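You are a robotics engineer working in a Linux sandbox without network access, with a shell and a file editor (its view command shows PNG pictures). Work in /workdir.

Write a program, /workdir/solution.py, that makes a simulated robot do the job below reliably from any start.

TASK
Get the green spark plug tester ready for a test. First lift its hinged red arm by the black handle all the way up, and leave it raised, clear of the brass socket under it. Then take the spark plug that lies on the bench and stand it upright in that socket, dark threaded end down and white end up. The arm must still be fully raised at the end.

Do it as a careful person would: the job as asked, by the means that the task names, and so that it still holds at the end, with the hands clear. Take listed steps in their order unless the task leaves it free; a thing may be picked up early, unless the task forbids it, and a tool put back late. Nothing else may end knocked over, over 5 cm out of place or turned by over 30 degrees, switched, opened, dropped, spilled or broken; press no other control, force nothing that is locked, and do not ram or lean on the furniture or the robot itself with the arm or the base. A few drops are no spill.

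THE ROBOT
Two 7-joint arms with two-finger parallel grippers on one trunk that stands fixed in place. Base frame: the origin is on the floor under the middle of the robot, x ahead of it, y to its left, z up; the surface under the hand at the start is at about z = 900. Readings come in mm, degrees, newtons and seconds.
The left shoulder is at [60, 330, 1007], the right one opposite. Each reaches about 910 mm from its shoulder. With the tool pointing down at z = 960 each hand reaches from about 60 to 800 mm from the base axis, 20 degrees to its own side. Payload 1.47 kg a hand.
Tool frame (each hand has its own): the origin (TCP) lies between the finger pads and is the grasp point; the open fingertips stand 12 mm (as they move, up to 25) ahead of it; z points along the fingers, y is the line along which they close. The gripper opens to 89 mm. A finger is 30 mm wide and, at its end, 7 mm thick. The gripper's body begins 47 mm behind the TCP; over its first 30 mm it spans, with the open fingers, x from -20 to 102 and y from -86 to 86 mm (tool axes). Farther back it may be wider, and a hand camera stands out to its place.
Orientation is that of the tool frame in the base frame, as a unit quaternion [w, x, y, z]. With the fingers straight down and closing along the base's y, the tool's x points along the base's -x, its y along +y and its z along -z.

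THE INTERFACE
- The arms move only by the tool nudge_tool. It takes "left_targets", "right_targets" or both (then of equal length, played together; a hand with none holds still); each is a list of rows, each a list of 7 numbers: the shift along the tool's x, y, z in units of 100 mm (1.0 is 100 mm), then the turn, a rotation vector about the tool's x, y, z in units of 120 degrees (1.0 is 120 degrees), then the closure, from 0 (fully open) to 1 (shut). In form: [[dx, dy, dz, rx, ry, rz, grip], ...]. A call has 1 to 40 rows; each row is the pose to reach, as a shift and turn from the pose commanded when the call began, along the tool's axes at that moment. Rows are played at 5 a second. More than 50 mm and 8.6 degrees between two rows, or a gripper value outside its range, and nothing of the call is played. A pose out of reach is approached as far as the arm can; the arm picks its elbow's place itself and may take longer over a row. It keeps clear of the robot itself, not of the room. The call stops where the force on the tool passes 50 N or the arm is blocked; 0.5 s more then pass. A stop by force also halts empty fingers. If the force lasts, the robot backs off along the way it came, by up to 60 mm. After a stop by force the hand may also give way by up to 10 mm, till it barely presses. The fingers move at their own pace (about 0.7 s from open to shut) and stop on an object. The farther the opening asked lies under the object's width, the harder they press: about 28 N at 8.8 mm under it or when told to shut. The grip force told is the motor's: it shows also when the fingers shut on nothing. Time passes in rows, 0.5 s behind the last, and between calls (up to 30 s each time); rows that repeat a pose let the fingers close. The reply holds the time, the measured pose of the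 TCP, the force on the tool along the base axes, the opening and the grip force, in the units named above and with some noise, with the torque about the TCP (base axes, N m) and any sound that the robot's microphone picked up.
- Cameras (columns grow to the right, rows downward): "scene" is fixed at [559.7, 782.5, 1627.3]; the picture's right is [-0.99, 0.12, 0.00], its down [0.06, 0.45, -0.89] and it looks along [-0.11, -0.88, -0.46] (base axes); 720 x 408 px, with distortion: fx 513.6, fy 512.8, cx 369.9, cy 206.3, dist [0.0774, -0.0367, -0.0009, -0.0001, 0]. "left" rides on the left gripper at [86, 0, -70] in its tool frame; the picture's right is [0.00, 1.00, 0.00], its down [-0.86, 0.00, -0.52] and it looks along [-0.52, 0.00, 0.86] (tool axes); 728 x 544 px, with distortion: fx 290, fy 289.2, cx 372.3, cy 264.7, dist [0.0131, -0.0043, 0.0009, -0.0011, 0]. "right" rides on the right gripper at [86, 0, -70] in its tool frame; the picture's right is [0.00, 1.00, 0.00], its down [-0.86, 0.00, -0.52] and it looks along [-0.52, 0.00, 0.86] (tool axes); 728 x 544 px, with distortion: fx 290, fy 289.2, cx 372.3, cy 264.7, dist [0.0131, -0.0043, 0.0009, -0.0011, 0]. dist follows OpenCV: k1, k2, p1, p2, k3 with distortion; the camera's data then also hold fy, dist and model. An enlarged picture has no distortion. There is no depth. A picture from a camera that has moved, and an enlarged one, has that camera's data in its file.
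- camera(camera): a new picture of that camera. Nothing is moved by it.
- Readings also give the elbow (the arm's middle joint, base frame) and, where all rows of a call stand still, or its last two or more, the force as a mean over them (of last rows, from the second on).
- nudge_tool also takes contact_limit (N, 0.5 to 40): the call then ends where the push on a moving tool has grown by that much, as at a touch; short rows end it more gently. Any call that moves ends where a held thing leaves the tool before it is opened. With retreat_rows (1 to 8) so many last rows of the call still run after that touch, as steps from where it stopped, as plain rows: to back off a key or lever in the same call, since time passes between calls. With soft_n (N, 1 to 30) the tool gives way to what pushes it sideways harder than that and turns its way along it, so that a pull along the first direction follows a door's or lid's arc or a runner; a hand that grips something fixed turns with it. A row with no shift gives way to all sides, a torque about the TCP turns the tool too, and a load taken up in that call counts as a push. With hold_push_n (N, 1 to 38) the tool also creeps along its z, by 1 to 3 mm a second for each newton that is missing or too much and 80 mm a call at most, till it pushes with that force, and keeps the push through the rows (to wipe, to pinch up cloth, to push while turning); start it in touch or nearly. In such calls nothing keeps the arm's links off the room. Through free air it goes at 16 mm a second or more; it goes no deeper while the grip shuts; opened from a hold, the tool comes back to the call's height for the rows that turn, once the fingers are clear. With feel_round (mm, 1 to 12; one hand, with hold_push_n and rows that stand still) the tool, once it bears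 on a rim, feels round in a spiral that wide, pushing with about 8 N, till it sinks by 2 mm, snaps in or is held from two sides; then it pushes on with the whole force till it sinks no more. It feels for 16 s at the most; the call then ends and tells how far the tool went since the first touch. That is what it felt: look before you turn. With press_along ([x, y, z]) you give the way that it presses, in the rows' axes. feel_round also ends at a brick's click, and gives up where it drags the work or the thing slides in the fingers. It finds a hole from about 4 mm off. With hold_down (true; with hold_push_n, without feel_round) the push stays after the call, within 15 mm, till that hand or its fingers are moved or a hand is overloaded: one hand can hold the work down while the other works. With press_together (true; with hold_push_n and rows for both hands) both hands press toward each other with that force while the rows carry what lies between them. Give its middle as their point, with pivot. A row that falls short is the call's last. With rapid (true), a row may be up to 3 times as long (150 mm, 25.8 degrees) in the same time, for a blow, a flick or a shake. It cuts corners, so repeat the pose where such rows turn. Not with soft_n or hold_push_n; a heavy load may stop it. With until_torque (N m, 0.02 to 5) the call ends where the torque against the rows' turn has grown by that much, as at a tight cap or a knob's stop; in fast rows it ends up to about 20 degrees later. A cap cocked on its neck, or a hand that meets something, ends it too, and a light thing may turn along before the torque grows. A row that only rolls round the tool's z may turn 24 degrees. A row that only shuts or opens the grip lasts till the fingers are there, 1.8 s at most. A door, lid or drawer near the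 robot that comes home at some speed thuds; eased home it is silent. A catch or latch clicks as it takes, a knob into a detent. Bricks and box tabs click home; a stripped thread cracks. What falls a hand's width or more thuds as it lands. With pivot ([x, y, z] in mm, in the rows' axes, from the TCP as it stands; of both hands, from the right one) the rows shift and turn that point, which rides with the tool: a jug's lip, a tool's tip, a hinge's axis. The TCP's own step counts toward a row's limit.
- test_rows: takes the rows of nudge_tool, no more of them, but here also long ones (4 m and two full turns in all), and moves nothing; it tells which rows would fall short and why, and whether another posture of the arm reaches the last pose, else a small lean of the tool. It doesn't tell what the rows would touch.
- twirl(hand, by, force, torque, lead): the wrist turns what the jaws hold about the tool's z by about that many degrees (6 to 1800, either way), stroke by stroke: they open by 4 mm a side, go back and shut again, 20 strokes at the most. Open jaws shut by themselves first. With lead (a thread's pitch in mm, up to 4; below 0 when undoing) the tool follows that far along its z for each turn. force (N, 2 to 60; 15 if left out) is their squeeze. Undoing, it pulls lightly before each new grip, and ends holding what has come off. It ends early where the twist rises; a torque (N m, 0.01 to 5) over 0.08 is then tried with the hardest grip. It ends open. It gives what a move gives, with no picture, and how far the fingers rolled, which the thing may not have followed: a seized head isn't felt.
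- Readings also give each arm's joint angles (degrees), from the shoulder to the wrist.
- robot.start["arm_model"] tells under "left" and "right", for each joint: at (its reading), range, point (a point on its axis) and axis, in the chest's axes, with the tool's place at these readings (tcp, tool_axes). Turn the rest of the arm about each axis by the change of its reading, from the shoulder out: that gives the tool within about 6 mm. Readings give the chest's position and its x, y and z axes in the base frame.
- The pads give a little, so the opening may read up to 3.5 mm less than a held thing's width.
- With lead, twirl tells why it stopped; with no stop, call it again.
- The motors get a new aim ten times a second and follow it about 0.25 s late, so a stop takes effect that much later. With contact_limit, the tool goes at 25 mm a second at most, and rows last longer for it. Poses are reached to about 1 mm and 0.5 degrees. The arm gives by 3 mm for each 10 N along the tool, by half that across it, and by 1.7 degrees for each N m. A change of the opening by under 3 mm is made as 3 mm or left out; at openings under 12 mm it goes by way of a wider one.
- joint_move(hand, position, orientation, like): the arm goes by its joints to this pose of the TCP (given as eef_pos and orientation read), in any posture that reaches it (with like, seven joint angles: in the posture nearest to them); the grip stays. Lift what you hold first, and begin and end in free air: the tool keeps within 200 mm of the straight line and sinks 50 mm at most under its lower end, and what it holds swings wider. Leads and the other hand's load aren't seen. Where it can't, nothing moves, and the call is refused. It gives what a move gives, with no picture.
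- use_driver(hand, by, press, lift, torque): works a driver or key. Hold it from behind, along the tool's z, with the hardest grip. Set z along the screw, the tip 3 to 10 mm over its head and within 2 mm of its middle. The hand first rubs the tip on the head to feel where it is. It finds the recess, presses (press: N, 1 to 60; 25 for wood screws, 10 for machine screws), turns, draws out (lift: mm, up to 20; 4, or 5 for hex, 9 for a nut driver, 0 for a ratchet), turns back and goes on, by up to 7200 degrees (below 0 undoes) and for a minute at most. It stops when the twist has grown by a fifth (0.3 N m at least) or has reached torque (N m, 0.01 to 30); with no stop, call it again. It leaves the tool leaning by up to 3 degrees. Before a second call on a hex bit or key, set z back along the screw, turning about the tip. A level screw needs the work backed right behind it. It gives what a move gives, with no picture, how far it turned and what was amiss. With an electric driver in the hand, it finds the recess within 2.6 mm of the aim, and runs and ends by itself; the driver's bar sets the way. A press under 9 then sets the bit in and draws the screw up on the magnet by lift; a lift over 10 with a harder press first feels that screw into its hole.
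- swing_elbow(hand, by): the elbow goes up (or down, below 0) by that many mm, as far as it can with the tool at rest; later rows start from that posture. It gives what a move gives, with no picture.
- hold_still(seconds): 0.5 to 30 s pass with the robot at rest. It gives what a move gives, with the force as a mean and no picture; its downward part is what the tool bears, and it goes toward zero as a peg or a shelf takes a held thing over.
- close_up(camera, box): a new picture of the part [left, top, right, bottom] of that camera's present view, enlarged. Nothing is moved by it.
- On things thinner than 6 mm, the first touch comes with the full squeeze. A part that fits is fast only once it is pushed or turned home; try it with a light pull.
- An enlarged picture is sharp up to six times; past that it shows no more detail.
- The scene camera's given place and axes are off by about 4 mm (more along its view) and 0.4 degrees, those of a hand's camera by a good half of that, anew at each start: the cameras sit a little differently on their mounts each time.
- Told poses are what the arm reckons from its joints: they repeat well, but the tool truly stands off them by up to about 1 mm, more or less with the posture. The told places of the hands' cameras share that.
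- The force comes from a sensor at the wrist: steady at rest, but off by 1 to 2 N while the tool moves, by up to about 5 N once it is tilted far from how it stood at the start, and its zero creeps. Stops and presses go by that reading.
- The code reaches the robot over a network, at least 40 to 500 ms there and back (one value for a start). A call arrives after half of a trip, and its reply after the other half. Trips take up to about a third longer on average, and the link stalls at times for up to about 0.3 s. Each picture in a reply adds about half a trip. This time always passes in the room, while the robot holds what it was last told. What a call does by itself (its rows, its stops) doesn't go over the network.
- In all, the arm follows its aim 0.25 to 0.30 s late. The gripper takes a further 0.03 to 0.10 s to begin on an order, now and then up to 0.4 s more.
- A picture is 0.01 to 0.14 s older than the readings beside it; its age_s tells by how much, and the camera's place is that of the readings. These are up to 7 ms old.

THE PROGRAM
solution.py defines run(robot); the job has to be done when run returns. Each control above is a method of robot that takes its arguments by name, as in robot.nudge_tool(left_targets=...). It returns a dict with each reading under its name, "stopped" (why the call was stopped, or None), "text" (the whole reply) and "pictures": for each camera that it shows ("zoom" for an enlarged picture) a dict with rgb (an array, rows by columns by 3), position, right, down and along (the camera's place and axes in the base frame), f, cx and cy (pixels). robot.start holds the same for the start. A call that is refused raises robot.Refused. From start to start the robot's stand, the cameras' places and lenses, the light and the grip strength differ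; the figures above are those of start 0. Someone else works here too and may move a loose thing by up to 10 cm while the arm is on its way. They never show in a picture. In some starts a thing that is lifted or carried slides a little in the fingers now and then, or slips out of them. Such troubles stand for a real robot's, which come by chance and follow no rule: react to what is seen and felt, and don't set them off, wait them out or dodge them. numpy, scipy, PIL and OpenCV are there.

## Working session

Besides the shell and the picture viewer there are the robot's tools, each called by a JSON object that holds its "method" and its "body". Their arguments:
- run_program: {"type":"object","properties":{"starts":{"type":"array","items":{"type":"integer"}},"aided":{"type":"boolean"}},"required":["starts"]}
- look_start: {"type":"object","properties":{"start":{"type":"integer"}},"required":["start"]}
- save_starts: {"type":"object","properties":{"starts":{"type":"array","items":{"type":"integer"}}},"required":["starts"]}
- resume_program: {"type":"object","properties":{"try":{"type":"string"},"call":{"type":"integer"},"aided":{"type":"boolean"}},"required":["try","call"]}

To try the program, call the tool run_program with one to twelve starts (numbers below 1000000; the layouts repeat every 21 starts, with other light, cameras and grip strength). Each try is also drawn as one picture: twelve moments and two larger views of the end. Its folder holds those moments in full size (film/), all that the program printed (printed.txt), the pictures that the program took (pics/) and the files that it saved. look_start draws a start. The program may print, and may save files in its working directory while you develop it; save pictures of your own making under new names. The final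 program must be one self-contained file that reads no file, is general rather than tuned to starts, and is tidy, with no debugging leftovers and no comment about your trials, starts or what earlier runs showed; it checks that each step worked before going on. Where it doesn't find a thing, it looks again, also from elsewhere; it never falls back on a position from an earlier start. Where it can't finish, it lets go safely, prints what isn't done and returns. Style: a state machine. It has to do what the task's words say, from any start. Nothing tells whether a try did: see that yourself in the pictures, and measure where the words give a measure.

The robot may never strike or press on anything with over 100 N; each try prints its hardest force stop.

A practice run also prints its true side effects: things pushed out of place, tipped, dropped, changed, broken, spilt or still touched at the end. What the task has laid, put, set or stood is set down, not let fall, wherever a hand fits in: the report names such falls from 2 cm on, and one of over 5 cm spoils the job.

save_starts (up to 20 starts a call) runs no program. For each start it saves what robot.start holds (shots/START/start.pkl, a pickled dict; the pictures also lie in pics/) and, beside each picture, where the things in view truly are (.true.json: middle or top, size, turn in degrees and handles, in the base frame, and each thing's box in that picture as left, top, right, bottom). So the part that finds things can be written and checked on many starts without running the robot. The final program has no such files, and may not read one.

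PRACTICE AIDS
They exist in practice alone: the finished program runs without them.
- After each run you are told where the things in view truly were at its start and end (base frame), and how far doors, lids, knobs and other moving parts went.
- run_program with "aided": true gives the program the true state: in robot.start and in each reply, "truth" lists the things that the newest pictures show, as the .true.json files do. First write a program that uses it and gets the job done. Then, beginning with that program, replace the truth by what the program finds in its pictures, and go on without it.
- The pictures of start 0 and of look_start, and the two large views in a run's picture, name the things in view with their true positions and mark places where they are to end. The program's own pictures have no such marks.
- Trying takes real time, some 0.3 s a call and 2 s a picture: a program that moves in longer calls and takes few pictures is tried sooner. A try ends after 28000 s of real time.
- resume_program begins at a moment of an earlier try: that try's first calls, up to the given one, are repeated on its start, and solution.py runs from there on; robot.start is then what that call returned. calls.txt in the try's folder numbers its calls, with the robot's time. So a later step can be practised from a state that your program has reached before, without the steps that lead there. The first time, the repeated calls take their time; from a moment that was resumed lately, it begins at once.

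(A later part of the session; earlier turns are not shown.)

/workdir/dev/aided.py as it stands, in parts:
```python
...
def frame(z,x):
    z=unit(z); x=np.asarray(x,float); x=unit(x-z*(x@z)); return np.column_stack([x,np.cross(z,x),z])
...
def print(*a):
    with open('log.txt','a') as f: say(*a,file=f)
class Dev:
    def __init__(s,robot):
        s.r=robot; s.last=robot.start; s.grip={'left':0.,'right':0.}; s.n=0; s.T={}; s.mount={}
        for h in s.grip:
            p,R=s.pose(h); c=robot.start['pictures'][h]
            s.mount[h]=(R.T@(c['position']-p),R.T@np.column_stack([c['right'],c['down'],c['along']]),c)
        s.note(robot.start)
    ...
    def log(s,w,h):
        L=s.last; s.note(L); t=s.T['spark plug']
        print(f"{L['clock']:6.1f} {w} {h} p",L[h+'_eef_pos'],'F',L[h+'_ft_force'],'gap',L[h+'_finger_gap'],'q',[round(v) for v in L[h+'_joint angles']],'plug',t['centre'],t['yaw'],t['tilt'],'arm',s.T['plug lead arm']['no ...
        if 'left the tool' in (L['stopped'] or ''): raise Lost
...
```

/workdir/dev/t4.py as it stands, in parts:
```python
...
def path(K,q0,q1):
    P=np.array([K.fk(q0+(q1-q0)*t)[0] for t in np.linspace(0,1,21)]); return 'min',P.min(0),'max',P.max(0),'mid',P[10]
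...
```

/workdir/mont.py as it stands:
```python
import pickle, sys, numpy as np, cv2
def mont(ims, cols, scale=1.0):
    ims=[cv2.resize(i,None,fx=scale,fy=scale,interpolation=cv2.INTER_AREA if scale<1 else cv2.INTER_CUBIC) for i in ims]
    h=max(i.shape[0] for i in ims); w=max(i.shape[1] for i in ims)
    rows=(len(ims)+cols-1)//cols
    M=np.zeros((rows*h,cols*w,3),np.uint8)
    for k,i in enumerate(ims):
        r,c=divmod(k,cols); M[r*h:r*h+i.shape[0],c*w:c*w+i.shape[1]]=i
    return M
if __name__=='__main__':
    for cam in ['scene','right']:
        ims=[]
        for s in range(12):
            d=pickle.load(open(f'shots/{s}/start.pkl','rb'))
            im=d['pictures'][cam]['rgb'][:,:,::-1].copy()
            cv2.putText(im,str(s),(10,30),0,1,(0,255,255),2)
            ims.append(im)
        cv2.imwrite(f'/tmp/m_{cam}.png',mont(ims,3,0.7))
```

View /tmp/a.png

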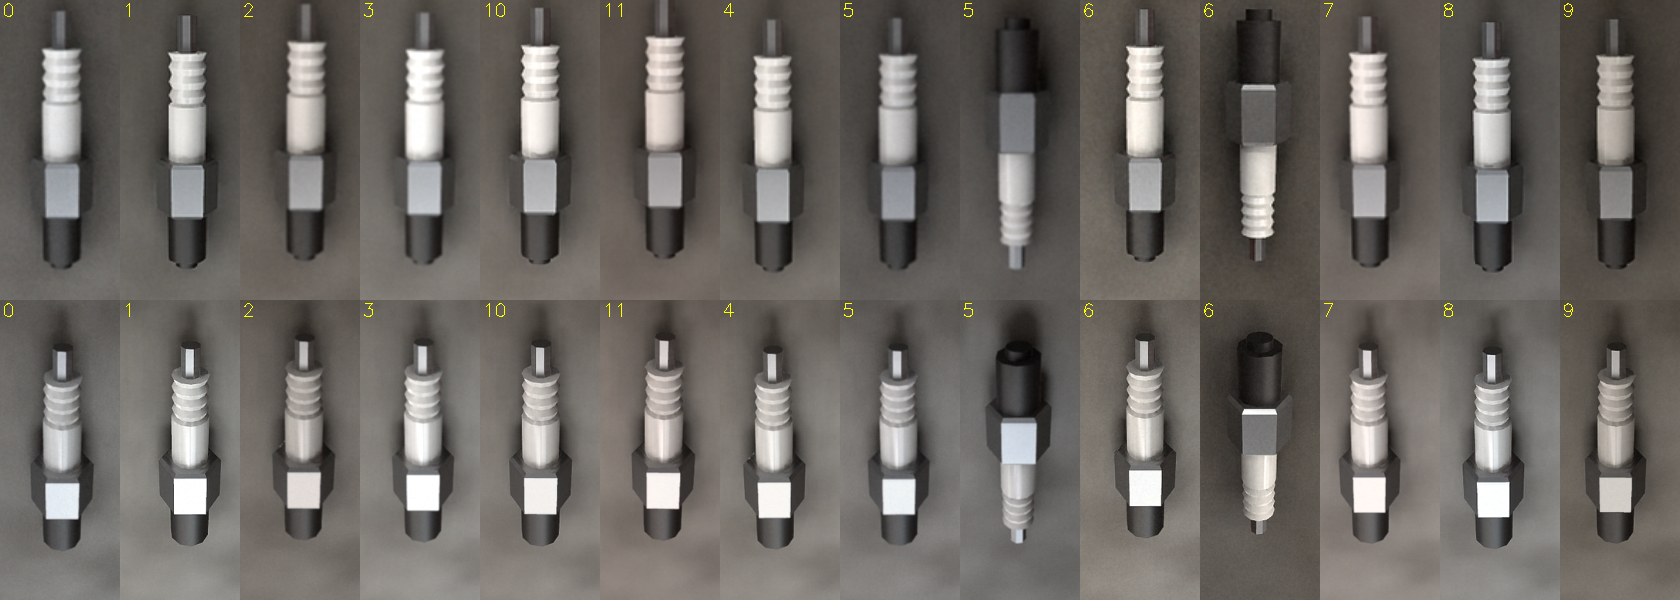

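View /tmp/b.png

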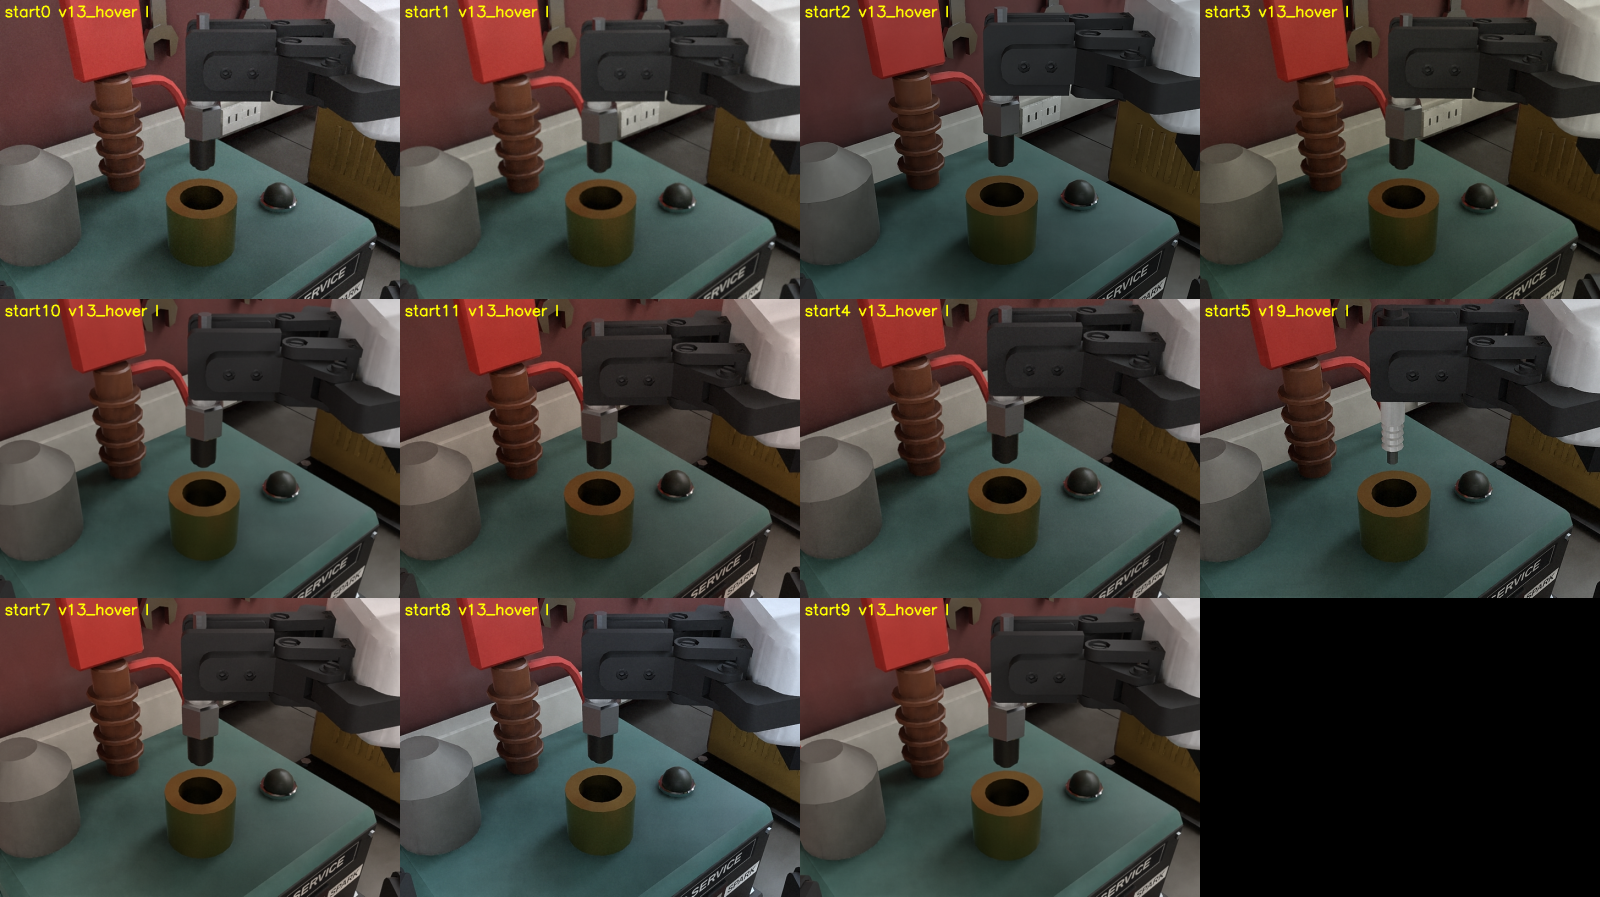

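```bash
cd /workdir && python3 - <<'E'
import pickle,numpy as np
for s in range(0,21,2):
    d=pickle.load(open(f'shots/{s}/start.pkl','rb'))
    print(s,[(c,p.get('model'),np.round(p.get('dist',[0]),3).tolist(),p['f'],p['rgb'].shape[:2]) for c,p in d['pictures'].items() if c!='left'])
print(d['arm_model']['right']['range'])
E
cat runs/009_start4/log.txt | cut -c1-200; cat runs/009_start5/printed.txt | tail -20
```

```text
0 [('scene', 'radial', [0.077, -0.037, -0.001, -0.0, 0.0], 513.6, (408, 720)), ('right', 'radial', [0.013, -0.004, 0.001, -0.001, 0.0], 290.0, (544, 728))]
2 [('scene', 'radial', [0.077, -0.037, -0.001, -0.0, 0.0], 544.3, (408, 720)), ('right', 'radial', [0.013, -0.004, 0.001, -0.001, 0.0], 290.0, (544, 728))]
4 [('scene', 'radial', [0.077, -0.037, -0.001, -0.0, 0.0], 544.3, (408, 720)), ('right', 'radial', [0.013, -0.004, 0.001, -0.001, 0.0], 290.0, (544, 728))]
6 [('scene', 'radial', [0.077, -0.037, -0.001, -0.0, 0.0], 544.3, (408, 720)), ('right', 'radial', [0.013, -0.004, 0.001, -0.001, 0.0], 290.0, (544, 728))]
8 [('scene', 'radial', [0.077, -0.037, -0.001, -0.0, 0.0], 539.1, (408, 720)), ('right', 'radial', [0.013, -0.004, 0.001, -0.001, 0.0], 290.0, (544, 728))]
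10 [('scene', 'radial', [0.077, -0.037, -0.001, -0.0, 0.0], 544.3, (408, 720)), ('right', 'radial', [0.013, -0.004, 0.001, -0.001, 0.0], 290.0, (544, 728))]
12 [('scene', 'radial', [0.077, -0.037, -0.001, -0.0, 0.0], 493.6, (408, 720)), ('right', 'radial', [0.013, -0.004, 0.001, -0.001, 0.0], 290.0, (544, 728))]
14 [('scene', 'radial', [0.077, -0.037, -0.001, -0.0, 0.0], 544.3, (408, 720)), ('right', 'radial', [0.013, -0.004, 0.001, -0.001, 0.0], 290.0, (544, 728))]
16 [('scene', 'radial', [0.077, -0.037, -0.001, -0.0, 0.0], 526.9, (408, 720)), ('right', 'radial', [0.013, -0.004, 0.001, -0.001, 0.0], 290.0, (544, 728))]
18 [('scene', 'radial', [0.077, -0.037, -0.001, -0.0, 0.0], 544.3, (408, 720)), ('right', 'radial', [0.013, -0.004, 0.001, -0.001, 0.0], 290.0, (544, 728))]
20 [('scene', 'radial', [0.077, -0.037, -0.001, -0.0, 0.0], 503.9, (408, 720)), ('right', 'radial', [0.013, -0.004, 0.001, -0.001, 0.0], 290.0, (544, 728))]
[[-175.0, 175.0], [-116.0, 118.0], [-175.0, 175.0], [-3.0, 181.0], [-175.0, 175.0], [-95.0, 178.0], [-175.0, 175.0]]
   3.0 jump left p [519.6, 300.4, 1259.9] F [-0.9, 0.1, -0.3] gap 88.8 q [-11, -33, -5, 136, 97, 55, -106] plug [400.0, 40.0, 909.0] 0.0 90 arm -0.0 
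   9.1 jump right p [570.2, -80.1, 1198.2] F [-0.8, -2.5, -1.9] gap 88.8 q [34, -16, -6, 124, -118, 21, 121] plug [400.0, 40.0, 909.0] 0.0 90 arm -0.0 
  11.2 go right p [570.2, 49.8, 1199.4] F [0.0, -2.3, -1.6] gap 88.8 q [42, 4, 10, 105, -94, 56, 108] plug [400.0, 40.0, 909.0] 0.0 90 arm -0.0 
  13.3 go right p [655.7, 0.0, 1121.2] F [-1.1, -2.6, -1.8] gap 80.0 q [36, 13, 4, 111, -129, 54, 139] plug [400.0, 40.0, 909.0] 0.0 90 arm -0.0 
  15.3 go right p [706.5, -0.6, 1112.3] F [-0.9, -3.2, -1.8] gap 80.0 q [33, 21, 3, 101, -131, 51, 139] plug [400.0, 40.0, 909.0] 0.0 90 arm -0.0 
  16.8 go right p [705.2, 0.8, 1110.9] F [-0.1, -1.6, -2.0] gap 48.0 q [33, 21, 3, 101, -131, 51, 140] plug [400.0, 40.0, 909.0] 0.0 90 arm 0.0 
  18.8 go right p [706.5, 0.6, 1129.7] F [0.4, -3.1, -2.5] gap 48.0 q [33, 20, 3, 100, -130, 49, 138] plug [400.0, 40.0, 909.0] 0.0 90 arm 8.2 
  20.8 go right p [713.2, 0.9, 1156.5] F [-0.7, -0.5, -3.0] gap 48.0 q [32, 19, 3, 97, -130, 47, 135] plug [400.0, 40.0, 909.0] 0.0 90 arm 20.2 
  22.7 go right p [725.5, 0.8, 1181.4] F [-1.5, 1.5, -3.4] gap 48.0 q [31, 20, 3, 92, -129, 45, 133] plug [400.0, 40.0, 909.0] 0.0 90 arm 32.3 
  24.7 go right p [743.0, 0.9, 1203.0] F [-1.6, 0.3, -3.8] gap 48.0 q [30, 23, 2, 86, -128, 42, 130] plug [400.0, 40.0, 909.0] 0.0 90 arm 44.3 
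  26.7 go right p [764.9, 0.7, 1221.1] F [-2.2, 0.2, -3.0] gap 48.0 q [29, 26, 2, 79, -127, 39, 128] plug [400.0, 40.0, 909.0] 0.0 90 arm 56.5 
  28.6 go right p [789.1, 0.9, 1233.4] F [-1.2, 0.7, -3.1] gap 48.0 q [28, 31, 2, 70, -126, 37, 126] plug [400.0, 40.0, 909.0] 0.0 90 arm 68.2 
  30.6 go right p [811.4, 0.9, 1239.9] F [-3.5, 0.1, -2.7] gap 48.0 q [26, 37, 3, 62, -124, 34, 122] plug [400.0, 40.0, 909.0] 0.0 90 arm 78.2 
  32.5 go right p [830.2, 0.8, 1242.4] F [-2.7, 0.5, -1.6] gap 48.0 q [25, 42, 3, 54, -123, 32, 120] plug [400.0, 40.0, 909.0] 0.0 90 arm 85.6 
r 133.27486699442184 lat -0.34285714285714286
  36.3 go right p [854.8, 0.9, 1241.9] F [-0.6, -1.2, -1.6] gap 48.0 q [24, 52, 5, 39, -121, 29, 114] plug [400.0, 40.0, 909.0] 0.0 90 arm 95.0 stopped in row 15 (right hand): the force on the tool ch
  38.3 go right p [855.2, -0.0, 1240.8] F [-0.9, -2.7, -1.9] gap 79.6 q [24, 52, 5, 39, -120, 29, 114] plug [400.0, 40.0, 909.0] 0.0 90 arm 94.9 
  40.7 go right p [796.1, 0.2, 1228.0] F [-1.1, -2.7, -1.9] gap 79.6 q [28, 33, 1, 70, -130, 38, 129] plug [400.0, 40.0, 909.0] 0.0 90 arm 94.9 
  44.2 go right p [549.9, -39.7, 1219.6] F [-1.1, -2.5, -1.6] gap 79.6 q [31, -16, 4, 125, -123, 31, 129] plug [400.0, 40.0, 909.0] 0.0 90 arm 94.9 
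  51.0 jump right p [370.0, -50.0, 1239.5] F [-0.2, -0.3, 0.1] gap 79.6 q [38, -2, 4, 73, 0, 109, -138] plug [400.0, 40.0, 909.0] 0.0 90 arm 94.9 
  52.8 go right p [369.9, -49.9, 1239.6] F [-0.8, -0.3, 0.3] gap 88.8 q [38, -2, 4, 73, 0, 109, -138] plug [400.0, 40.0, 909.0] 0.0 90 arm 94.9 
  56.7 jump right p [399.8, 0.4, 1038.8] F [-0.5, -0.2, 0.4] gap 88.8 q [38, -1, 7, 106, 0, 75, -46] plug [400.0, 40.0, 909.0] 0.0 90 arm 94.9 
  58.6 go right p [400.9, 59.3, 969.5] F [0.1, -0.7, 0.7] gap 44.0 q [47, 9, 2, 106, -1, 65, -41] plug [400.0, 40.0, 909.0] 0.0 90 arm 94.9 
  61.1 go right p [398.6, 60.1, 936.4] F [-0.4, -0.1, 0.4] gap 44.0 q [46, 10, 3, 109, 0, 60, -41] plug [400.0, 40.0, 909.0] 0.0 90 arm 94.9 
  63.8 go right p [400.3, 61.0, 923.9] F [-0.4, -0.2, 0.6] gap 44.0 q [46, 12, 3, 110, -1, 59, -40] plug [400.0, 40.0, 909.0] 0.0 90 arm 94.9 stopped in row 10 (right hand): the force on the tool chan
  64.7 go right p [400.0, 60.7, 926.2] F [-0.3, 0.0, 0.0] gap 44.0 q [46, 11, 3, 110, -1, 58, -40] plug [400.0, 40.0, 909.0] 0.0 90 arm 94.9 
  66.4 go right p [400.5, 60.5, 926.3] F [-0.1, -0.2, 0.0] gap 12.0 q [46, 11, 3, 110, 0, 59, -41] plug [401.0, 40.0, 909.0] 0.0 90 arm 94.9 
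off [-20.5   0.5  17.3]
  68.4 go right p [400.7, 61.5, 1036.2] F [-0.2, 0.2, -0.6] gap 12.0 q [46, 8, 4, 96, 0, 76, -41] plug [401.0, 41.0, 1019.0] -1.0 90 arm 94.9 
  71.7 jump right p [641.7, -153.8, 1109.7] F [-1.0, -1.9, -2.3] gap 12.0 q [19, 1, -16, 124, 119, 56, -134] plug [653.0, -141.0, 1090.0] 20.0 0 arm 94.9 
  75.2 go left p [655.8, 96.2, 1130.6] F [-1.2, 0.1, -0.5] gap 88.8 q [0, 1, 18, 115, 128, 28, -135] plug [652.0, -140.0, 1090.0] 20.0 0 arm 94.9 
  77.9 go right p [759.1, -13.1, 1135.7] F [-1.0, -2.5, -2.4] gap 12.0 q [26, 26, -10, 87, 124, 41, -127] plug [770.0, 0.0, 1116.0] 20.0 0 arm 94.9 
hover error [ 0. -1.  1.] {'name': 'spark plug', 'centre': [770.0, -1.0, 1116.0], 'size': [21.0, 18.0, 80.0], 'yaw': 20.0, 'tilt': 0, 'foot_top_z': [1076.0, 1156.0]}
  79.6 go right p [759.1, -12.1, 1134.3] F [-0.9, -2.1, -2.3] gap 12.0 q [26, 27, -10, 87, 125, 41, -127] plug [770.0, 1.0, 1114.0] 20.0 0 arm 94.9 
  83.0 go right p [758.4, -12.1, 1085.6] F [-1.0, -2.4, -2.3] gap 12.0 q [26, 29, -10, 90, 130, 44, -134] plug [770.0, 0.0, 1066.0] 19.0 0 arm 94.9 
  85.8 go right p [759.2, -12.1, 1079.9] F [-0.6, -2.2, -1.3] gap 12.0 q [25, 30, -9, 90, 130, 45, -134] plug [770.0, 1.0, 1060.0] 20.0 0 arm 94.9 stopped in row 11 (right hand): the force on the tool
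  87.9 go right p [759.2, -12.1, 1079.9] F [-1.0, -2.3, -1.7] gap 40.4 q [25, 30, -9, 90, 130, 45, -134] plug [770.0, 0.0, 1060.0] 20.0 0 arm 94.9 
  89.7 go right p [732.9, -43.0, 1079.4] F [-1.4, -2.4, -1.7] gap 40.4 q [24, 23, -10, 100, 129, 49, -136] plug [770.0, 0.0, 1060.0] 20.0 0 arm 94.9 
  91.4 go right p [674.0, -114.6, 1119.9] F [-0.9, -2.0, -1.6] gap 88.8 q [20, 7, -12, 116, 122, 52, -133] plug [770.0, 0.0, 1060.0] 20.0 0 arm 94.9 
  94.9 go left p [519.5, 299.8, 1259.4] F [-0.8, -0.2, -1.3] gap 88.8 q [-10, -33, -5, 136, 96, 55, -106] plug [770.0, 0.0, 1060.0] 20.0 0 arm 94.9 
LOST at [ 401.1    9.6 1036.5] 63.1
END tilt 180 redo 0
```

```bash
cd /workdir && cat > dev/vis.py <<'E'
"""Raise the spark plug tester's arm, then stand the spark plug in its socket.

One hand works while the camera of the other watches.  Things are measured by
fitting their outlines to the pictures.  Lengths are in mm, angles in degrees.
"""
from collections import Counter, namedtuple
from enum import Enum, auto

import cv2
import numpy as np
from scipy.spatial.transform import Rotation

X, Y, UP = np.eye(3)
BENCH_Z = 900.0


# ------------------------------------------------------------------ geometry

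def unit(v):
    return np.asarray(v, float) / np.linalg.norm(v)


def turn(vector):
    """The rotation matrix (or matrices) of a rotation vector in degrees."""
    return Rotation.from_rotvec(np.radians(vector)).as_matrix()


def axes(z, x):
    """Axes with z as given and x as near as possible to the given one."""
    z = unit(z)
    x = unit(x - z * (x @ z))
    return np.column_stack([x, np.cross(z, x), z])


def heading(yaw, pitch=0.0):
    return turn(UP * yaw) @ turn(-Y * pitch) @ X


def bearing(v):
    return np.degrees(np.arctan2(v[1], v[0]))


def angle_between(a, b):
    return np.degrees(np.arccos(np.clip(unit(a) @ unit(b), -1, 1)))


def wrap(angle):
    return (angle + 180) % 360 - 180


class Pose:
    """A place p with axes R; `a * b` is b, given in a's frame, in the outer frame."""

    def __init__(self, p=(0, 0, 0), R=np.eye(3)):
        self.p, self.R = np.array(p, float), np.array(R, float)
        self.x, self.y, self.z = self.R.T

    def __mul__(self, other):
        return Pose(self.point(other.p), self.R @ other.R)

    def point(self, local):
        return np.asarray(local, float) @ self.R.T + self.p

    def inverse(self):
        return Pose(-self.p @ self.R, self.R.T)

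    def shifted(self, by):
        return Pose(self.p + by, self.R)

    def step_to(self, other):
        """The shift and the rotation vector, in this frame, that lead to other."""
        step = self.inverse() * other
        return step.p, np.degrees(Rotation.from_matrix(step.R).as_rotvec())

    def close_to(self, other, mm, degrees):
        shift, rotation = self.step_to(other)
        return np.linalg.norm(shift) <= mm and np.linalg.norm(rotation) <= degrees


# ------------------------------------------------------- shapes of the things

# A convex part is its corner points and its tint: the weights of log red, green
# and blue by which it stands out from what is round it (None: in any way).
Part = namedtuple("Part", "points tint")
RED, BRASS, TEAL = (1.2, -0.5, -0.5), (1.0, 0.0, -1.0), (-1.0, 0.6, 0.4)
BRIGHT, DARK = (0.33, 0.34, 0.33), (-0.33, -0.34, -0.33)


def box(xs, ys, zs):
    return np.array([(x, y, z) for x in xs for y in ys for z in zs], float)


def cylinder(radius, *zs):
    around = np.linspace(0, 2 * np.pi, 24, endpoint=False)
    return np.array([(radius * np.cos(a), radius * np.sin(a), z) for a in around for z in zs])


# The tester's frame lies in the hinge, with x from the handle to the hinge and z up.
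HINGE_HEIGHT = 209.0
CASE = box((-155, 20), (-100, 100), (-HINGE_HEIGHT, -89))
SOCKET_FLOOR = np.array([-90.0, 0.0, -89.0])
ARM = [Part(box((-120, 0), (-24, 24), (-7, 7)), RED)]
ARM_MIDDLE = np.array([-60.0, 0.0, 0.0])
ARM_TRAVEL = 95.0
HANDLE_RADIUS, HANDLE_WIDTH = 135.0, 49.0

# The socket's frame lies in the middle of its floor.
SOCKET_DEPTH = 36.0
SOCKET = [Part(cylinder(20, 0, SOCKET_DEPTH), BRASS), Part(cylinder(12.5, SOCKET_DEPTH), DARK)]

# The plug's frame lies in its threaded tip, with z toward the white end.
THREAD = Part(cylinder(7, 2.5, 22), DARK)
HEXAGON = Part(cylinder(10, 22, 40), None)
INSULATOR = Part(cylinder(6.2, 40, 71), BRIGHT)
TERMINAL = Part(cylinder(2.7, 71, 80), None)
PLUG = [THREAD, HEXAGON, INSULATOR, TERMINAL]
PLUG_MIDDLE = np.array([0.0, 0.0, 40.0])
PLUG_RADIUS, PLUG_GRIP_AT, PLUG_GRIP_WIDTH = 9.0, 60.0, 12.0


# -------------------------------------------------------------------- vision

class View:
    """An undistorted picture with the camera that took it."""

    def __init__(self, picture):
        self.camera = Pose(picture["position"], np.column_stack(
            [picture["right"], picture["down"], picture["along"]]))
        self.f = np.array([picture["f"], picture.get("fy", picture["f"])], float)
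        self.centre = np.array([picture["cx"], picture["cy"]], float)
        rgb = np.ascontiguousarray(picture["rgb"], np.uint8)
        if picture.get("dist") is not None:
            lens = np.array([[self.f[0], 0, self.centre[0]], [0, self.f[1], self.centre[1]], [0, 0, 1]])
            rgb = cv2.undistort(rgb, lens, np.array(picture["dist"], float))
        self.size = np.array(rgb.shape[1::-1])
        self.colour = np.log(cv2.GaussianBlur(rgb.astype(np.float32), (0, 0), 0.7) + 8)

    def project(self, points):
        local = (points - self.camera.p) @ self.camera.R
        return local[..., :2] / np.maximum(local[..., 2:], 1) * self.f + self.centre

    def scale(self, point):
        """Pixels per mm at that point."""
        return self.f[0] / max((point - self.camera.p) @ self.camera.z, 1)

    def on_level(self, pixel, z):
        """Where the ray through a pixel meets the height z, or None."""
        ray = self.camera.R @ np.append((pixel - self.centre) / self.f, 1)
        reach = (z - self.camera.p[2]) / ray[2]
        return self.camera.p + reach * ray if reach > 0 else None

    def sample(self, pixels):
        return cv2.remap(self.colour, pixels.astype(np.float32), None, cv2.INTER_LINEAR,
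                         borderMode=cv2.BORDER_REPLICATE)

    def tinted(self, tint):
        return self.colour @ np.float32(tint)


def outline(view, parts, pose, spacing):
    """The visible rim of each part: points (in the thing's frame), outward normals, tint."""
    pixels = [view.project(pose.point(part.points)).astype(np.float32) for part in parts]
    hulls = [cv2.convexHull(p, returnPoints=False).ravel() for p in pixels]
    depths = [np.linalg.norm(pose.point(part.points.mean(0)) - view.camera.p) for part in parts]
    for part, flat, hull, depth in zip(parts, pixels, hulls, depths):
        ring = np.append(hull, hull[0])
        sides = np.diff(flat[ring], axis=0)
        run = np.append(0, np.cumsum(np.linalg.norm(sides, axis=1)))
        at = np.arange(0, run[-1], spacing * view.scale(pose.p)) + 1e-6
        side = np.clip(np.searchsorted(run, at) - 1, 0, len(hull) - 1)
        points = np.column_stack([np.interp(at, run, c) for c in part.points[ring].T])
        normals = sides[side] @ [[0, -1], [1, 0]]
        normals /= np.linalg.norm(normals, axis=1, keepdims=True) + 1e-9
        covers = [p[h] for p, h, d in zip(pixels, hulls, depths) if d < depth]
        seen = [all(cv2.pointPolygonTest(cover, tuple(map(float, pixel)), False) < 0 for cover in covers)
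                for pixel in view.project(pose.point(points))]
        if any(seen):
            yield points[seen], normals[seen], part.tint


def edge_scores(views, parts, pose, places, rotations, width):
    """For each trial pose near `pose`, the share of its outline that lies on an edge."""
    votes = []
    for view in views:
        across = max(1.2, width * view.scale(pose.p))
        for points, normals, tint in outline(view, parts, pose, max(1.5, width)):
            pixels = view.project(points @ rotations.transpose(0, 2, 1) + places[:, None])
            step = view.sample(pixels - across * normals) - view.sample(pixels + across * normals)
            contrast = np.abs(step).mean(-1) * 0.6 if tint is None else step @ np.float32(tint)
            votes.append(np.tanh(contrast / 0.3))
    return np.hstack(votes).mean(1) if votes else np.zeros(len(places))


def fit(views, parts, guess, shifts, turns=(), about=(0, 0, 0), width=3.0):
    """The pose whose outline suits the pictures best, and its score (1 at most).

    The search spans plus and minus each of the `shifts` and of the `turns`, the
    latter about the thing's point `about`.  It narrows from edges `width` wide.
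    """
    motions = np.array([[*s, 0, 0, 0] for s in shifts] + [[0, 0, 0, *t] for t in turns], float)
    random = np.random.default_rng(0)
    trials = random.uniform(-1, 1, (2500, len(motions)))
    pose, pivot = guess, guess.point(about)
    for edge in np.geomspace(width, 0.6, 8):
        moves = trials @ motions
        rotations = turn(moves[:, 3:]) @ guess.R
        places = pivot + moves[:, :3] - rotations @ np.asarray(about, float)
        scores = edge_scores(views, parts, pose, places, rotations, edge)
        best = np.argsort(-scores)[:20]
        pose, score = Pose(places[best[0]], rotations[best[0]]), scores[best[0]]
        spread = trials[best] - trials[best[0]]
        blend = random.normal(size=(400, len(best))) * np.sqrt(1.5 / len(best))
        jitter = random.normal(size=(400, len(motions))) * 0.01
        trials = trials[best[0]] + np.vstack([0 * spread[:1], blend @ spread + jitter])
        trials = np.clip(trials, -1.2, 1.2)
    return pose, score


def spot_tester(views):
    """The rough frame of the tester, a red plate over a green case, or None."""
    teal = [view.tinted(TEAL) > 0.2 for view in views]
    best, best_share = None, 0.12
    for view in views:
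        red = view.tinted((1, -0.5, -0.5)) > 0.95
        red = cv2.morphologyEx(red.astype(np.uint8), cv2.MORPH_OPEN, np.ones((5, 5)))
        _, _, stats, centres = cv2.connectedComponentsWithStats(red)
        for area, centre in zip(stats[1:, cv2.CC_STAT_AREA], centres[1:]):
            middle = view.on_level(centre, BENCH_Z + HINGE_HEIGHT)
            if middle is None or not 1200 < area / view.scale(middle) ** 2 < 12000:
                continue
            tester = Pose(middle - ARM_MIDDLE)
            shares = []
            for other, mask in zip(views, teal):
                region = np.zeros(mask.shape, np.uint8)
                corners = np.clip(other.project(tester.point(CASE)), -5000, 5000).astype(np.int32)
                cv2.fillConvexPoly(region, cv2.convexHull(corners), 1)
                shares.append(mask[region > 0].sum() / max(region.sum(), 1))
            if np.mean(shares) > best_share:
                best, best_share = tester, np.mean(shares)
    return best
E
cat > dev/tv1.py <<'E'
import sys,pickle,glob,json,time
sys.path.insert(0,'/workdir/dev'); sys.path.insert(0,'/workdir')
from vis import *
np.set_printoptions(precision=1,suppress=True)
for s in range(21):
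    d=pickle.load(open(f'shots/{s}/start.pkl','rb'))
    tr=json.load(open(glob.glob(f'shots/{s}/pics/*right.true.json')[0]))
    if isinstance(tr,dict): tr=[v for v in tr.values() if isinstance(v,list)][0]
    piv=[t for t in tr if t['name']=='plug lead arm'][0]['pivot']
    views=[View(p) for p in d['pictures'].values()]
    t=time.time(); T=spot_tester(views)
    out=[]
    for v in views:
        q=spot_tester([v]); out.append(None if q is None else (q.p-piv)[:2])
    F,sc=fit(views,ARM,T,[30*X,30*Y,10*UP],[25*UP],ARM_MIDDLE,6)
    print(s,T.p-piv,out,'fit',F.p-piv,round(bearing(F.x),1),round(sc,2),round(time.time()-t,2))
E
python3 dev/tv1.py
```

```text
0 [0.4 0.1 0. ] [array([  908.5, -1413.5]), array([15.3,  6.9]), array([0.4, 0.1])] fit [-6.4  2.8  6.3] 2.5 0.64 0.2
1 [7.8 1.  0. ] [array([28.5,  5.5]), array([10.6,  4.3]), array([7.8, 1. ])] fit [2.4 1.3 2.5] -0.8 0.77 0.2
2 [6.6 3.3 0. ] [array([5.6, 7.3]), array([6.6, 3.3]), None] fit [-0.4  4.   3.5] 1.5 0.55 0.22
3 [26.8 14.8  0. ] [array([26.8, 14.8]), array([9.2, 2.3]), array([ 2.6, -2.1])] fit [ 7.7 -0.1 -5.6] -0.1 0.77 0.31
4 [ 7.6 -1.9  0. ] [None, array([ 7.6, -1.9]), array([7.2, 1.3])] fit [ 1.1 -4.9  3.4] -3.2 0.68 0.25
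5 [ 9.7 -7.7  0. ] [array([26.2, -3.7]), array([ 2.2, -1.8]), array([ 9.7, -7.7])] fit [ 3.8 -5.5  0.3] -0.5 0.76 0.29
6 [1.8 1.5 0. ] [array([4.7, 6.2]), array([1.8, 1.5]), array([ 9.9, -1.3])] fit [-1.4  0.6  3.1] 0.1 0.79 0.25
7 [ 8.6 -5.1  0. ] [array([ 8.6, -5.1]), array([-2.2, -5.3]), array([ 3.2, -2.9])] fit [ 2.7 -5.6 -2.9] -1.4 0.78 0.21
8 [11.2  8.8  0. ] [array([11.2,  8.8]), array([7.1, 0.2]), array([-3.9, -1.4])] fit [2.6 4.4 5.4] 1.8 0.63 0.21
9 [5.6 4.4 0. ] [None, array([ 4.1, -2.5]), array([5.6, 4.4])] fit [-1.1  1.8 -1.4] 3.8 0.74 0.22
10 [7.  0.2 0. ] [array([14.8, 10. ]), array([7.4, 0.4]), array([7. , 0.2])] fit [5.2 4.2 2.5] 0.5 0.71 0.24
11 [3.  2.2 0. ] [array([38.9,  1.4]), array([3. , 2.2]), array([1.6, 1.3])] fit [ 6.5  0.2 -2. ] -1.8 0.79 0.2
12 [10.5 -0.   0. ] [None, array([10.5, -0. ]), array([5.2, 0.8])] fit [ 8.3 -2.4 -1.8] -1.6 0.8 0.21
13 [6.5 2.7 0. ] [array([6.5, 2.7]), array([4.4, 3.9]), None] fit [ 1.7  2.3 -0.4] 1.1 0.66 0.25
14 [ 3.9 -1.1  0. ] [None, array([ 3.9, -1.1]), array([7.8, 2.8])] fit [17.5  0.2 -7.3] 0.5 0.59 0.25
15 [-3.6 -0.9  0. ] [array([0. , 8.5]), array([-3.6, -0.9]), array([13.6, -1.1])] fit [-4.5 -0.3  3.7] -2.5 0.67 0.25
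16 [ 5.3 -0.2  0. ] [array([ 5.3, -0.2]), array([14. ,  3.5]), None] fit [-1.  -1.5  1.3] 0.9 0.44 0.25
17 [22.   6.2  0. ] [None, array([22. ,  6.2]), array([ 3. , -1.9])] fit [ 4.5  9.3 -7.5] 3.1 0.54 0.22
18 [14.2  2.3  0. ] [array([12.1,  1.7]), array([14.2,  2.3]), None] fit [ 4.7 -1.1  4.9] 0.8 0.56 0.25
19 [ 6.1 -0.6  0. ] [None, array([ 6.1, -0.6]), array([ 8.5, -2.7])] fit [ 4.6 -2.9  1.4] 0.8 0.68 0.21
20 [19.1  0.9  0. ] [array([19.1,  0.9]), array([ 4.4, -2.8]), array([16.6, -1.7])] fit [ 7.  -4.  -0.4] 0.6 0.78 0.21
```

```bash
cd /workdir && cat > dev/tv2.py <<'E'
import sys,pickle,glob,json,time
sys.path.insert(0,'/workdir/dev'); sys.path.insert(0,'/workdir')
from vis import *
from mont import mont
np.set_printoptions(precision=1,suppress=True,linewidth=200)
rng=np.random.default_rng(1)
runs=sorted(glob.glob('runs/00[89]*'))
def load(run,name): return [pickle.load(open(f,'rb')) for f in sorted(glob.glob(f'{run}/v*_{name}.pkl'))]
def draw(r,v,parts,pose,rad=None):
    im=np.clip(np.exp(v.colour)-8,0,255).astype(np.uint8)[:,:,::-1].copy()
    for pts,n,t in outline(v,parts,pose,1.5):
        for u in v.project(pose.point(pts)): cv2.circle(im,tuple(np.round(u*16).astype(int)),16,(0,255,255),-1,cv2.LINE_AA,4)
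    return im
if __name__=='__main__':
  ims=[]
  for L0,L1,Wd,Th in ((-120,0,24,7),(-120,0,25,7),(-120,0,24,6),(-122,0,24,7),(-120,2,24,7),(-120,-2,24,7),(-118,0,24,7),(-120,0,23,7),(-120,0,24,8)):
    parts=[Part(box((L0,L1),(-Wd,Wd),(-Th,Th)),RED)]; E=[]
    for run in runs:
        rs=load(run,'plate'); piv=np.array(rs[0]['truth']['plug lead arm']['pivot'])
        vs=[View(r['pic']) for r in rs]
        g=Pose(piv+rng.uniform(-1,1,3)*[15,15,8],turn(UP*rng.uniform(-5,5)))
        F,sc=fit(vs,parts,g,[25*X,25*Y,15*UP],[10*UP],ARM_MIDDLE,6)
        E.append([*(F.p-piv),bearing(F.x),sc*100])
        if len(ims)<4: ims+=[draw(r,v,parts,F) for r,v in zip(rs,vs)]
    E=np.array(E); print(L0,L1,Wd,Th,E.mean(0),E.std(0),np.abs(E).max(0))
  cv2.imwrite('/tmp/a.png',mont(ims,2))
E
python3 dev/tv2.py
```

```text
-120 0 24 7 [ 5.7  0.4 -1.8 -0.  65.8] [1.2 1.8 2.  0.3 2.1] [ 8.3  3.2  4.7  0.5 70.7]
-120 0 25 7 [ 8.3 -0.3 -3.6 -0.3 53. ] [1.6 1.7 2.3 0.4 1.7] [12.1  2.5  7.2  0.9 54.7]
-120 0 24 6 [ 3.8  0.4 -0.6 -0.  70.9] [1.3 1.7 2.  0.2 2.4] [ 6.5  3.   3.7  0.3 73.9]
-122 0 24 7 [ 7.4  0.5 -2.1  0.  62.1] [1.2 1.7 2.  0.3 2.4] [ 9.6  3.2  4.9  0.5 67.6]
-120 2 24 7 [ 5.4  0.4 -2.1 -0.  62. ] [1.3 1.8 1.9 0.3 2.6] [ 8.1  3.2  4.7  0.6 67.7]
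-120 -2 24 7 [ 6.1  0.3 -1.6 -0.1 64.7] [1.4 1.7 2.  0.3 2.1] [ 9.2  3.   4.4  0.4 68.2]
-118 0 24 7 [ 4.1  0.4 -1.6 -0.1 64.7] [1.5 1.7 2.  0.3 2. ] [ 7.5  3.   4.4  0.5 68.1]
-120 0 23 7 [ 5.7  0.8 -1.7  0.2 73. ] [1.3 1.7 2.  0.2 2.2] [ 8.3  3.3  4.3  0.5 74.8]
-120 0 24 8 [ 8.5  0.  -3.6 -0.1 58. ] [1.6 1.7 2.1 0.2 1.7] [11.5  2.7  6.4  0.5 60.7]
```

View /tmp/a.png

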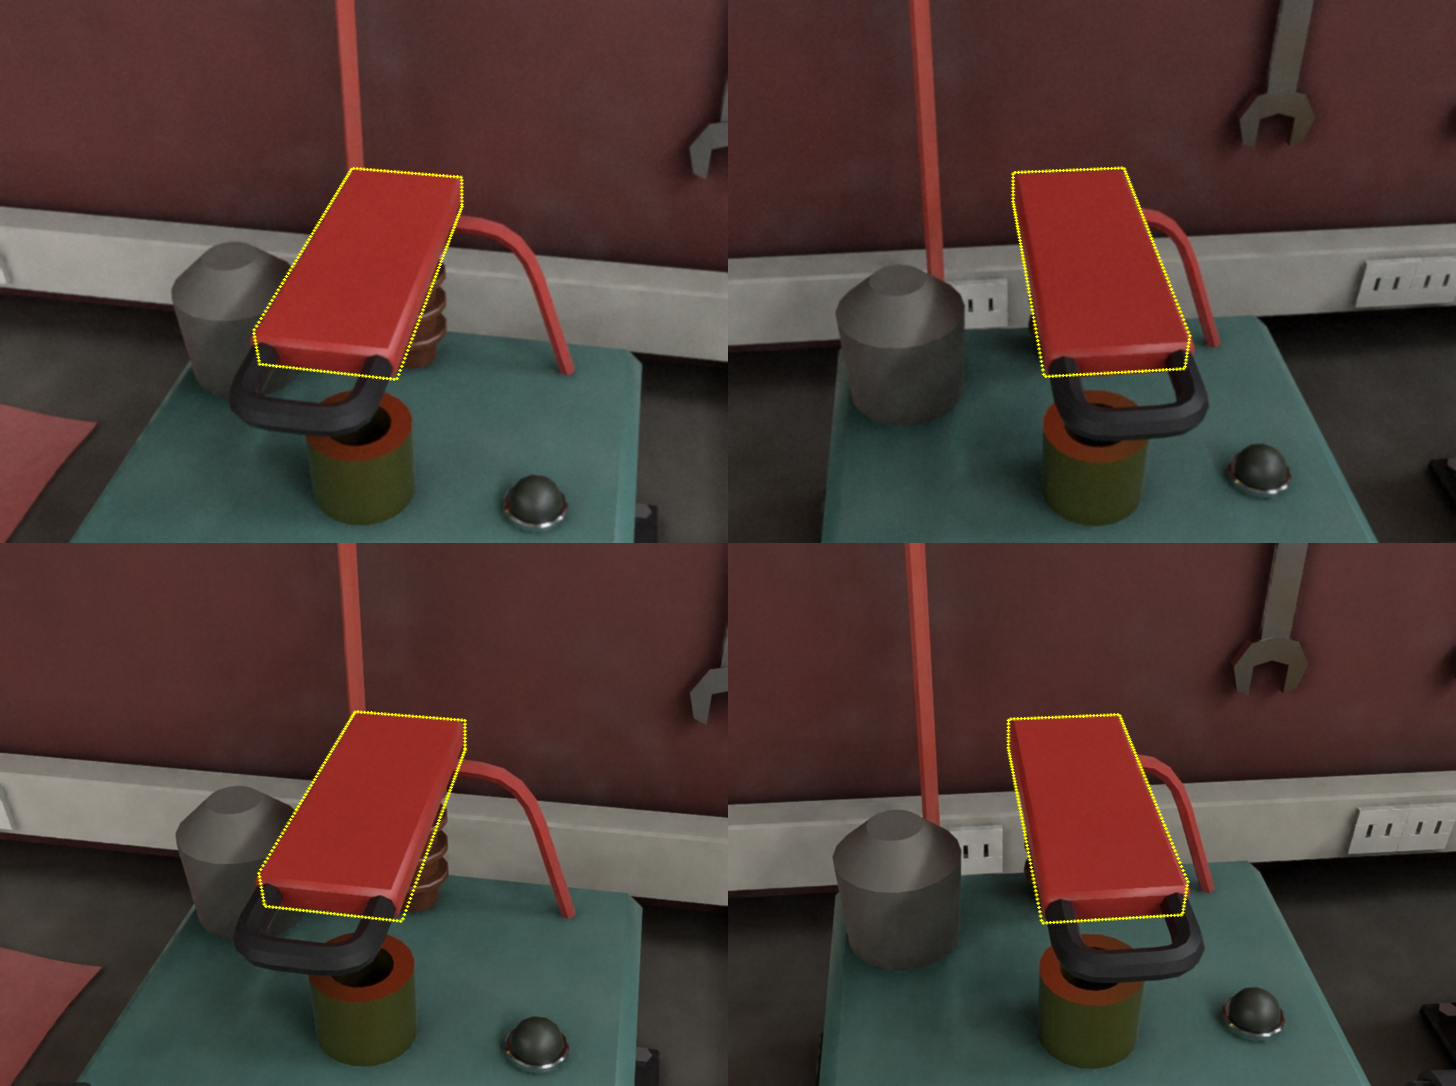

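```bash
cd /workdir && python3 - <<'E'
import re
s=open('dev/vis.py').read()
s=s.replace('''def box(xs, ys, zs):
    return np.array([(x, y, z) for x in xs for y in ys for z in zs], float)
''','''def box(xs, ys, zs, bevel=0.0):
    corners = np.array([(x, y, z) for x in xs for y in ys for z in zs], float)
    inward = np.sign(corners.mean(0) - corners) * bevel
    return np.vstack([corners + inward * (1 - keep) for keep in np.eye(3)])
''')
open('dev/vis.py','w').write(s)
E
cat > dev/tv3.py <<'E'
from tv2 import *
for L0,L1,Wd,Th,b in ((-120,0,24,7,2),(-120,0,24,7,3),(-120,0,23,7,2),(-120,0,23,6,1.5),(-120,0,22,6,1),(-120,0,23,6,2),(-120,0,22,6,0),(-120,0,24,6,2),(-120,0,23,7,3),(-120,0,22,7,2)):
    parts=[Part(box((L0,L1),(-Wd,Wd),(-Th,Th),b),RED)]; E=[]
    for run in runs:
        rs=load(run,'plate'); piv=np.array(rs[0]['truth']['plug lead arm']['pivot'])
        vs=[View(r['pic']) for r in rs]
        g=Pose(piv+rng.uniform(-1,1,3)*[15,15,8],turn(UP*rng.uniform(-5,5)))
        F,sc=fit(vs,parts,g,[25*X,25*Y,15*UP],[10*UP],ARM_MIDDLE,6)
        E.append([*(F.p-piv),bearing(F.x),sc*100])
    E=np.array(E); print(L0,L1,Wd,Th,b,E.mean(0),E.std(0),np.abs(E).max(0))
print('socket')
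for ro,ri,h in ((20,12.5,36),(20,12,36),(20,13,36),(20.5,12.5,36),(21,13,36),(20,12,34),(20,12,38),(21,13,38),(20,12.5,35),(19.5,12,35)):
    parts=[Part(cylinder(ro,0,h),BRASS),Part(cylinder(ri,h),DARK)]; E=[]
    for run in runs:
        for r in load(run,'hover')[:1]+(load(run,'stage')[:1] if '009' in run else []):
            S=np.array(r['truth']['plug tester socket']['top']); v=View(r['pic'])
            F,sc=fit([v],parts,Pose(S+rng.uniform(-5,5,3)),[10*X,10*Y,10*UP])
            E.append([*(v.camera.R.T@(F.p-S)),sc*100])
    E=np.array(E); print(ro,ri,h,E.mean(0),E.std(0),np.abs(E).max(0))
E
cd /workdir && PYTHONPATH=dev python3 dev/tv3.py
```

```text
Traceback (most recent call last):
  File "/workdir/dev/tv3.py", line 1, in <module>
    from tv2 import *
  File "/workdir/dev/tv2.py", line 3, in <module>
    from vis import *
  File "/workdir/dev/vis.py", line 9, in <module>
    import cv2
ModuleNotFoundError: No module named 'cv2'
```

```bash
cd /workdir && python3 dev/tv3.py
```

```text
-120 0 24 7 2 [ 2.3  0.4 -0.1  0.  71.2] [1.4 1.7 2.  0.2 3.4] [ 5.4  2.9  4.4  0.3 75.3]
-120 0 24 7 3 [ 0.3  0.5  0.8  0.3 64.3] [1.5 1.7 1.9 0.2 2.8] [ 3.3  2.8  4.9  0.6 69.5]
-120 0 23 7 2 [ 1.   1.   1.   0.6 66. ] [1.6 1.5 2.  0.3 3.1] [ 4.1  3.5  5.7  1.3 69.4]
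-120 0 23 6 1.5 [-0.6  0.5  1.8  0.3 60.8] [1.4 1.7 1.9 0.5 2.5] [ 3.5  3.2  5.9  1.2 65.8]
-120 0 22 6 1 [-1.2  1.6  2.6  0.9 58.9] [1.3 1.6 2.  0.5 2.9] [ 3.9  4.1  7.   1.5 62.4]
-120 0 23 6 2 [-1.6  1.4  2.3  0.6 57.3] [1.3 1.8 2.1 0.4 1.8] [ 4.3  4.4  6.5  1.3 61.6]
-120 0 22 6 0 [ 0.7  1.6  1.5  1.  61.7] [1.5 1.8 1.9 0.4 1.8] [ 4.7  4.4  6.   1.5 64.1]
-120 0 24 6 2 [ 0.3  0.5  0.6  0.2 61.4] [1.4 1.7 1.9 0.2 1.9] [ 3.2  3.   4.4  0.7 64.8]
-120 0 23 7 3 [-1.3  1.2  2.2  0.6 60.2] [1.4 1.9 2.  0.6 1.9] [ 4.6  4.2  6.8  1.2 63.9]
-120 0 22 7 2 [-0.9  1.3  2.4  0.5 60.2] [1.5 1.8 1.9 0.6 2. ] [ 3.9  4.2  6.6  1.6 62.5]
socket
20 12.5 36 [-0.3  0.4 -1.5 92. ] [1.7 1.3 3.  2.6] [ 3.3  3.   9.3 94.9]
20 12 36 [-0.3  0.5 -1.3 90.4] [1.7 1.3 3.1 4.3] [ 3.2  2.8  8.8 94.4]
20 13 36 [-0.3  0.5 -0.7 91.8] [1.7 1.3 3.1 2.4] [ 3.3  3.   8.3 94.5]
20.5 12.5 36 [-0.3  0.4  3.2 92.3] [1.7 1.3 3.2 2.1] [ 3.3  3.1  8.7 94.7]
21 13 36 [-0.4  0.5  8.7 92. ] [1.8 1.4 3.  1.8] [ 3.5  3.5 13.  94.3]
20 12 34 [-0.3 -0.7 -6.7 92.1] [1.7 1.3 3.2 1.9] [ 3.3  4.1 13.5 94.4]
20 12 38 [-0.4  1.8  5.8 77.7] [ 1.7  1.4  3.7 10.1] [ 3.3  4.2 10.2 88.9]
21 13 38 [-0.3  1.5 12.7 89.3] [1.8 1.4 3.1 5.3] [ 3.3  3.7 18.9 94.2]
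20 12.5 35 [-0.3 -0.2 -4.5 92.9] [1.7 1.3 3.  1.9] [ 3.3  3.4 11.5 95. ]
19.5 12 35 [-0.3 -0.2 -9.  91.6] [1.7 1.3 2.5 3.2] [ 3.3  3.2 14.5 94.7]
```

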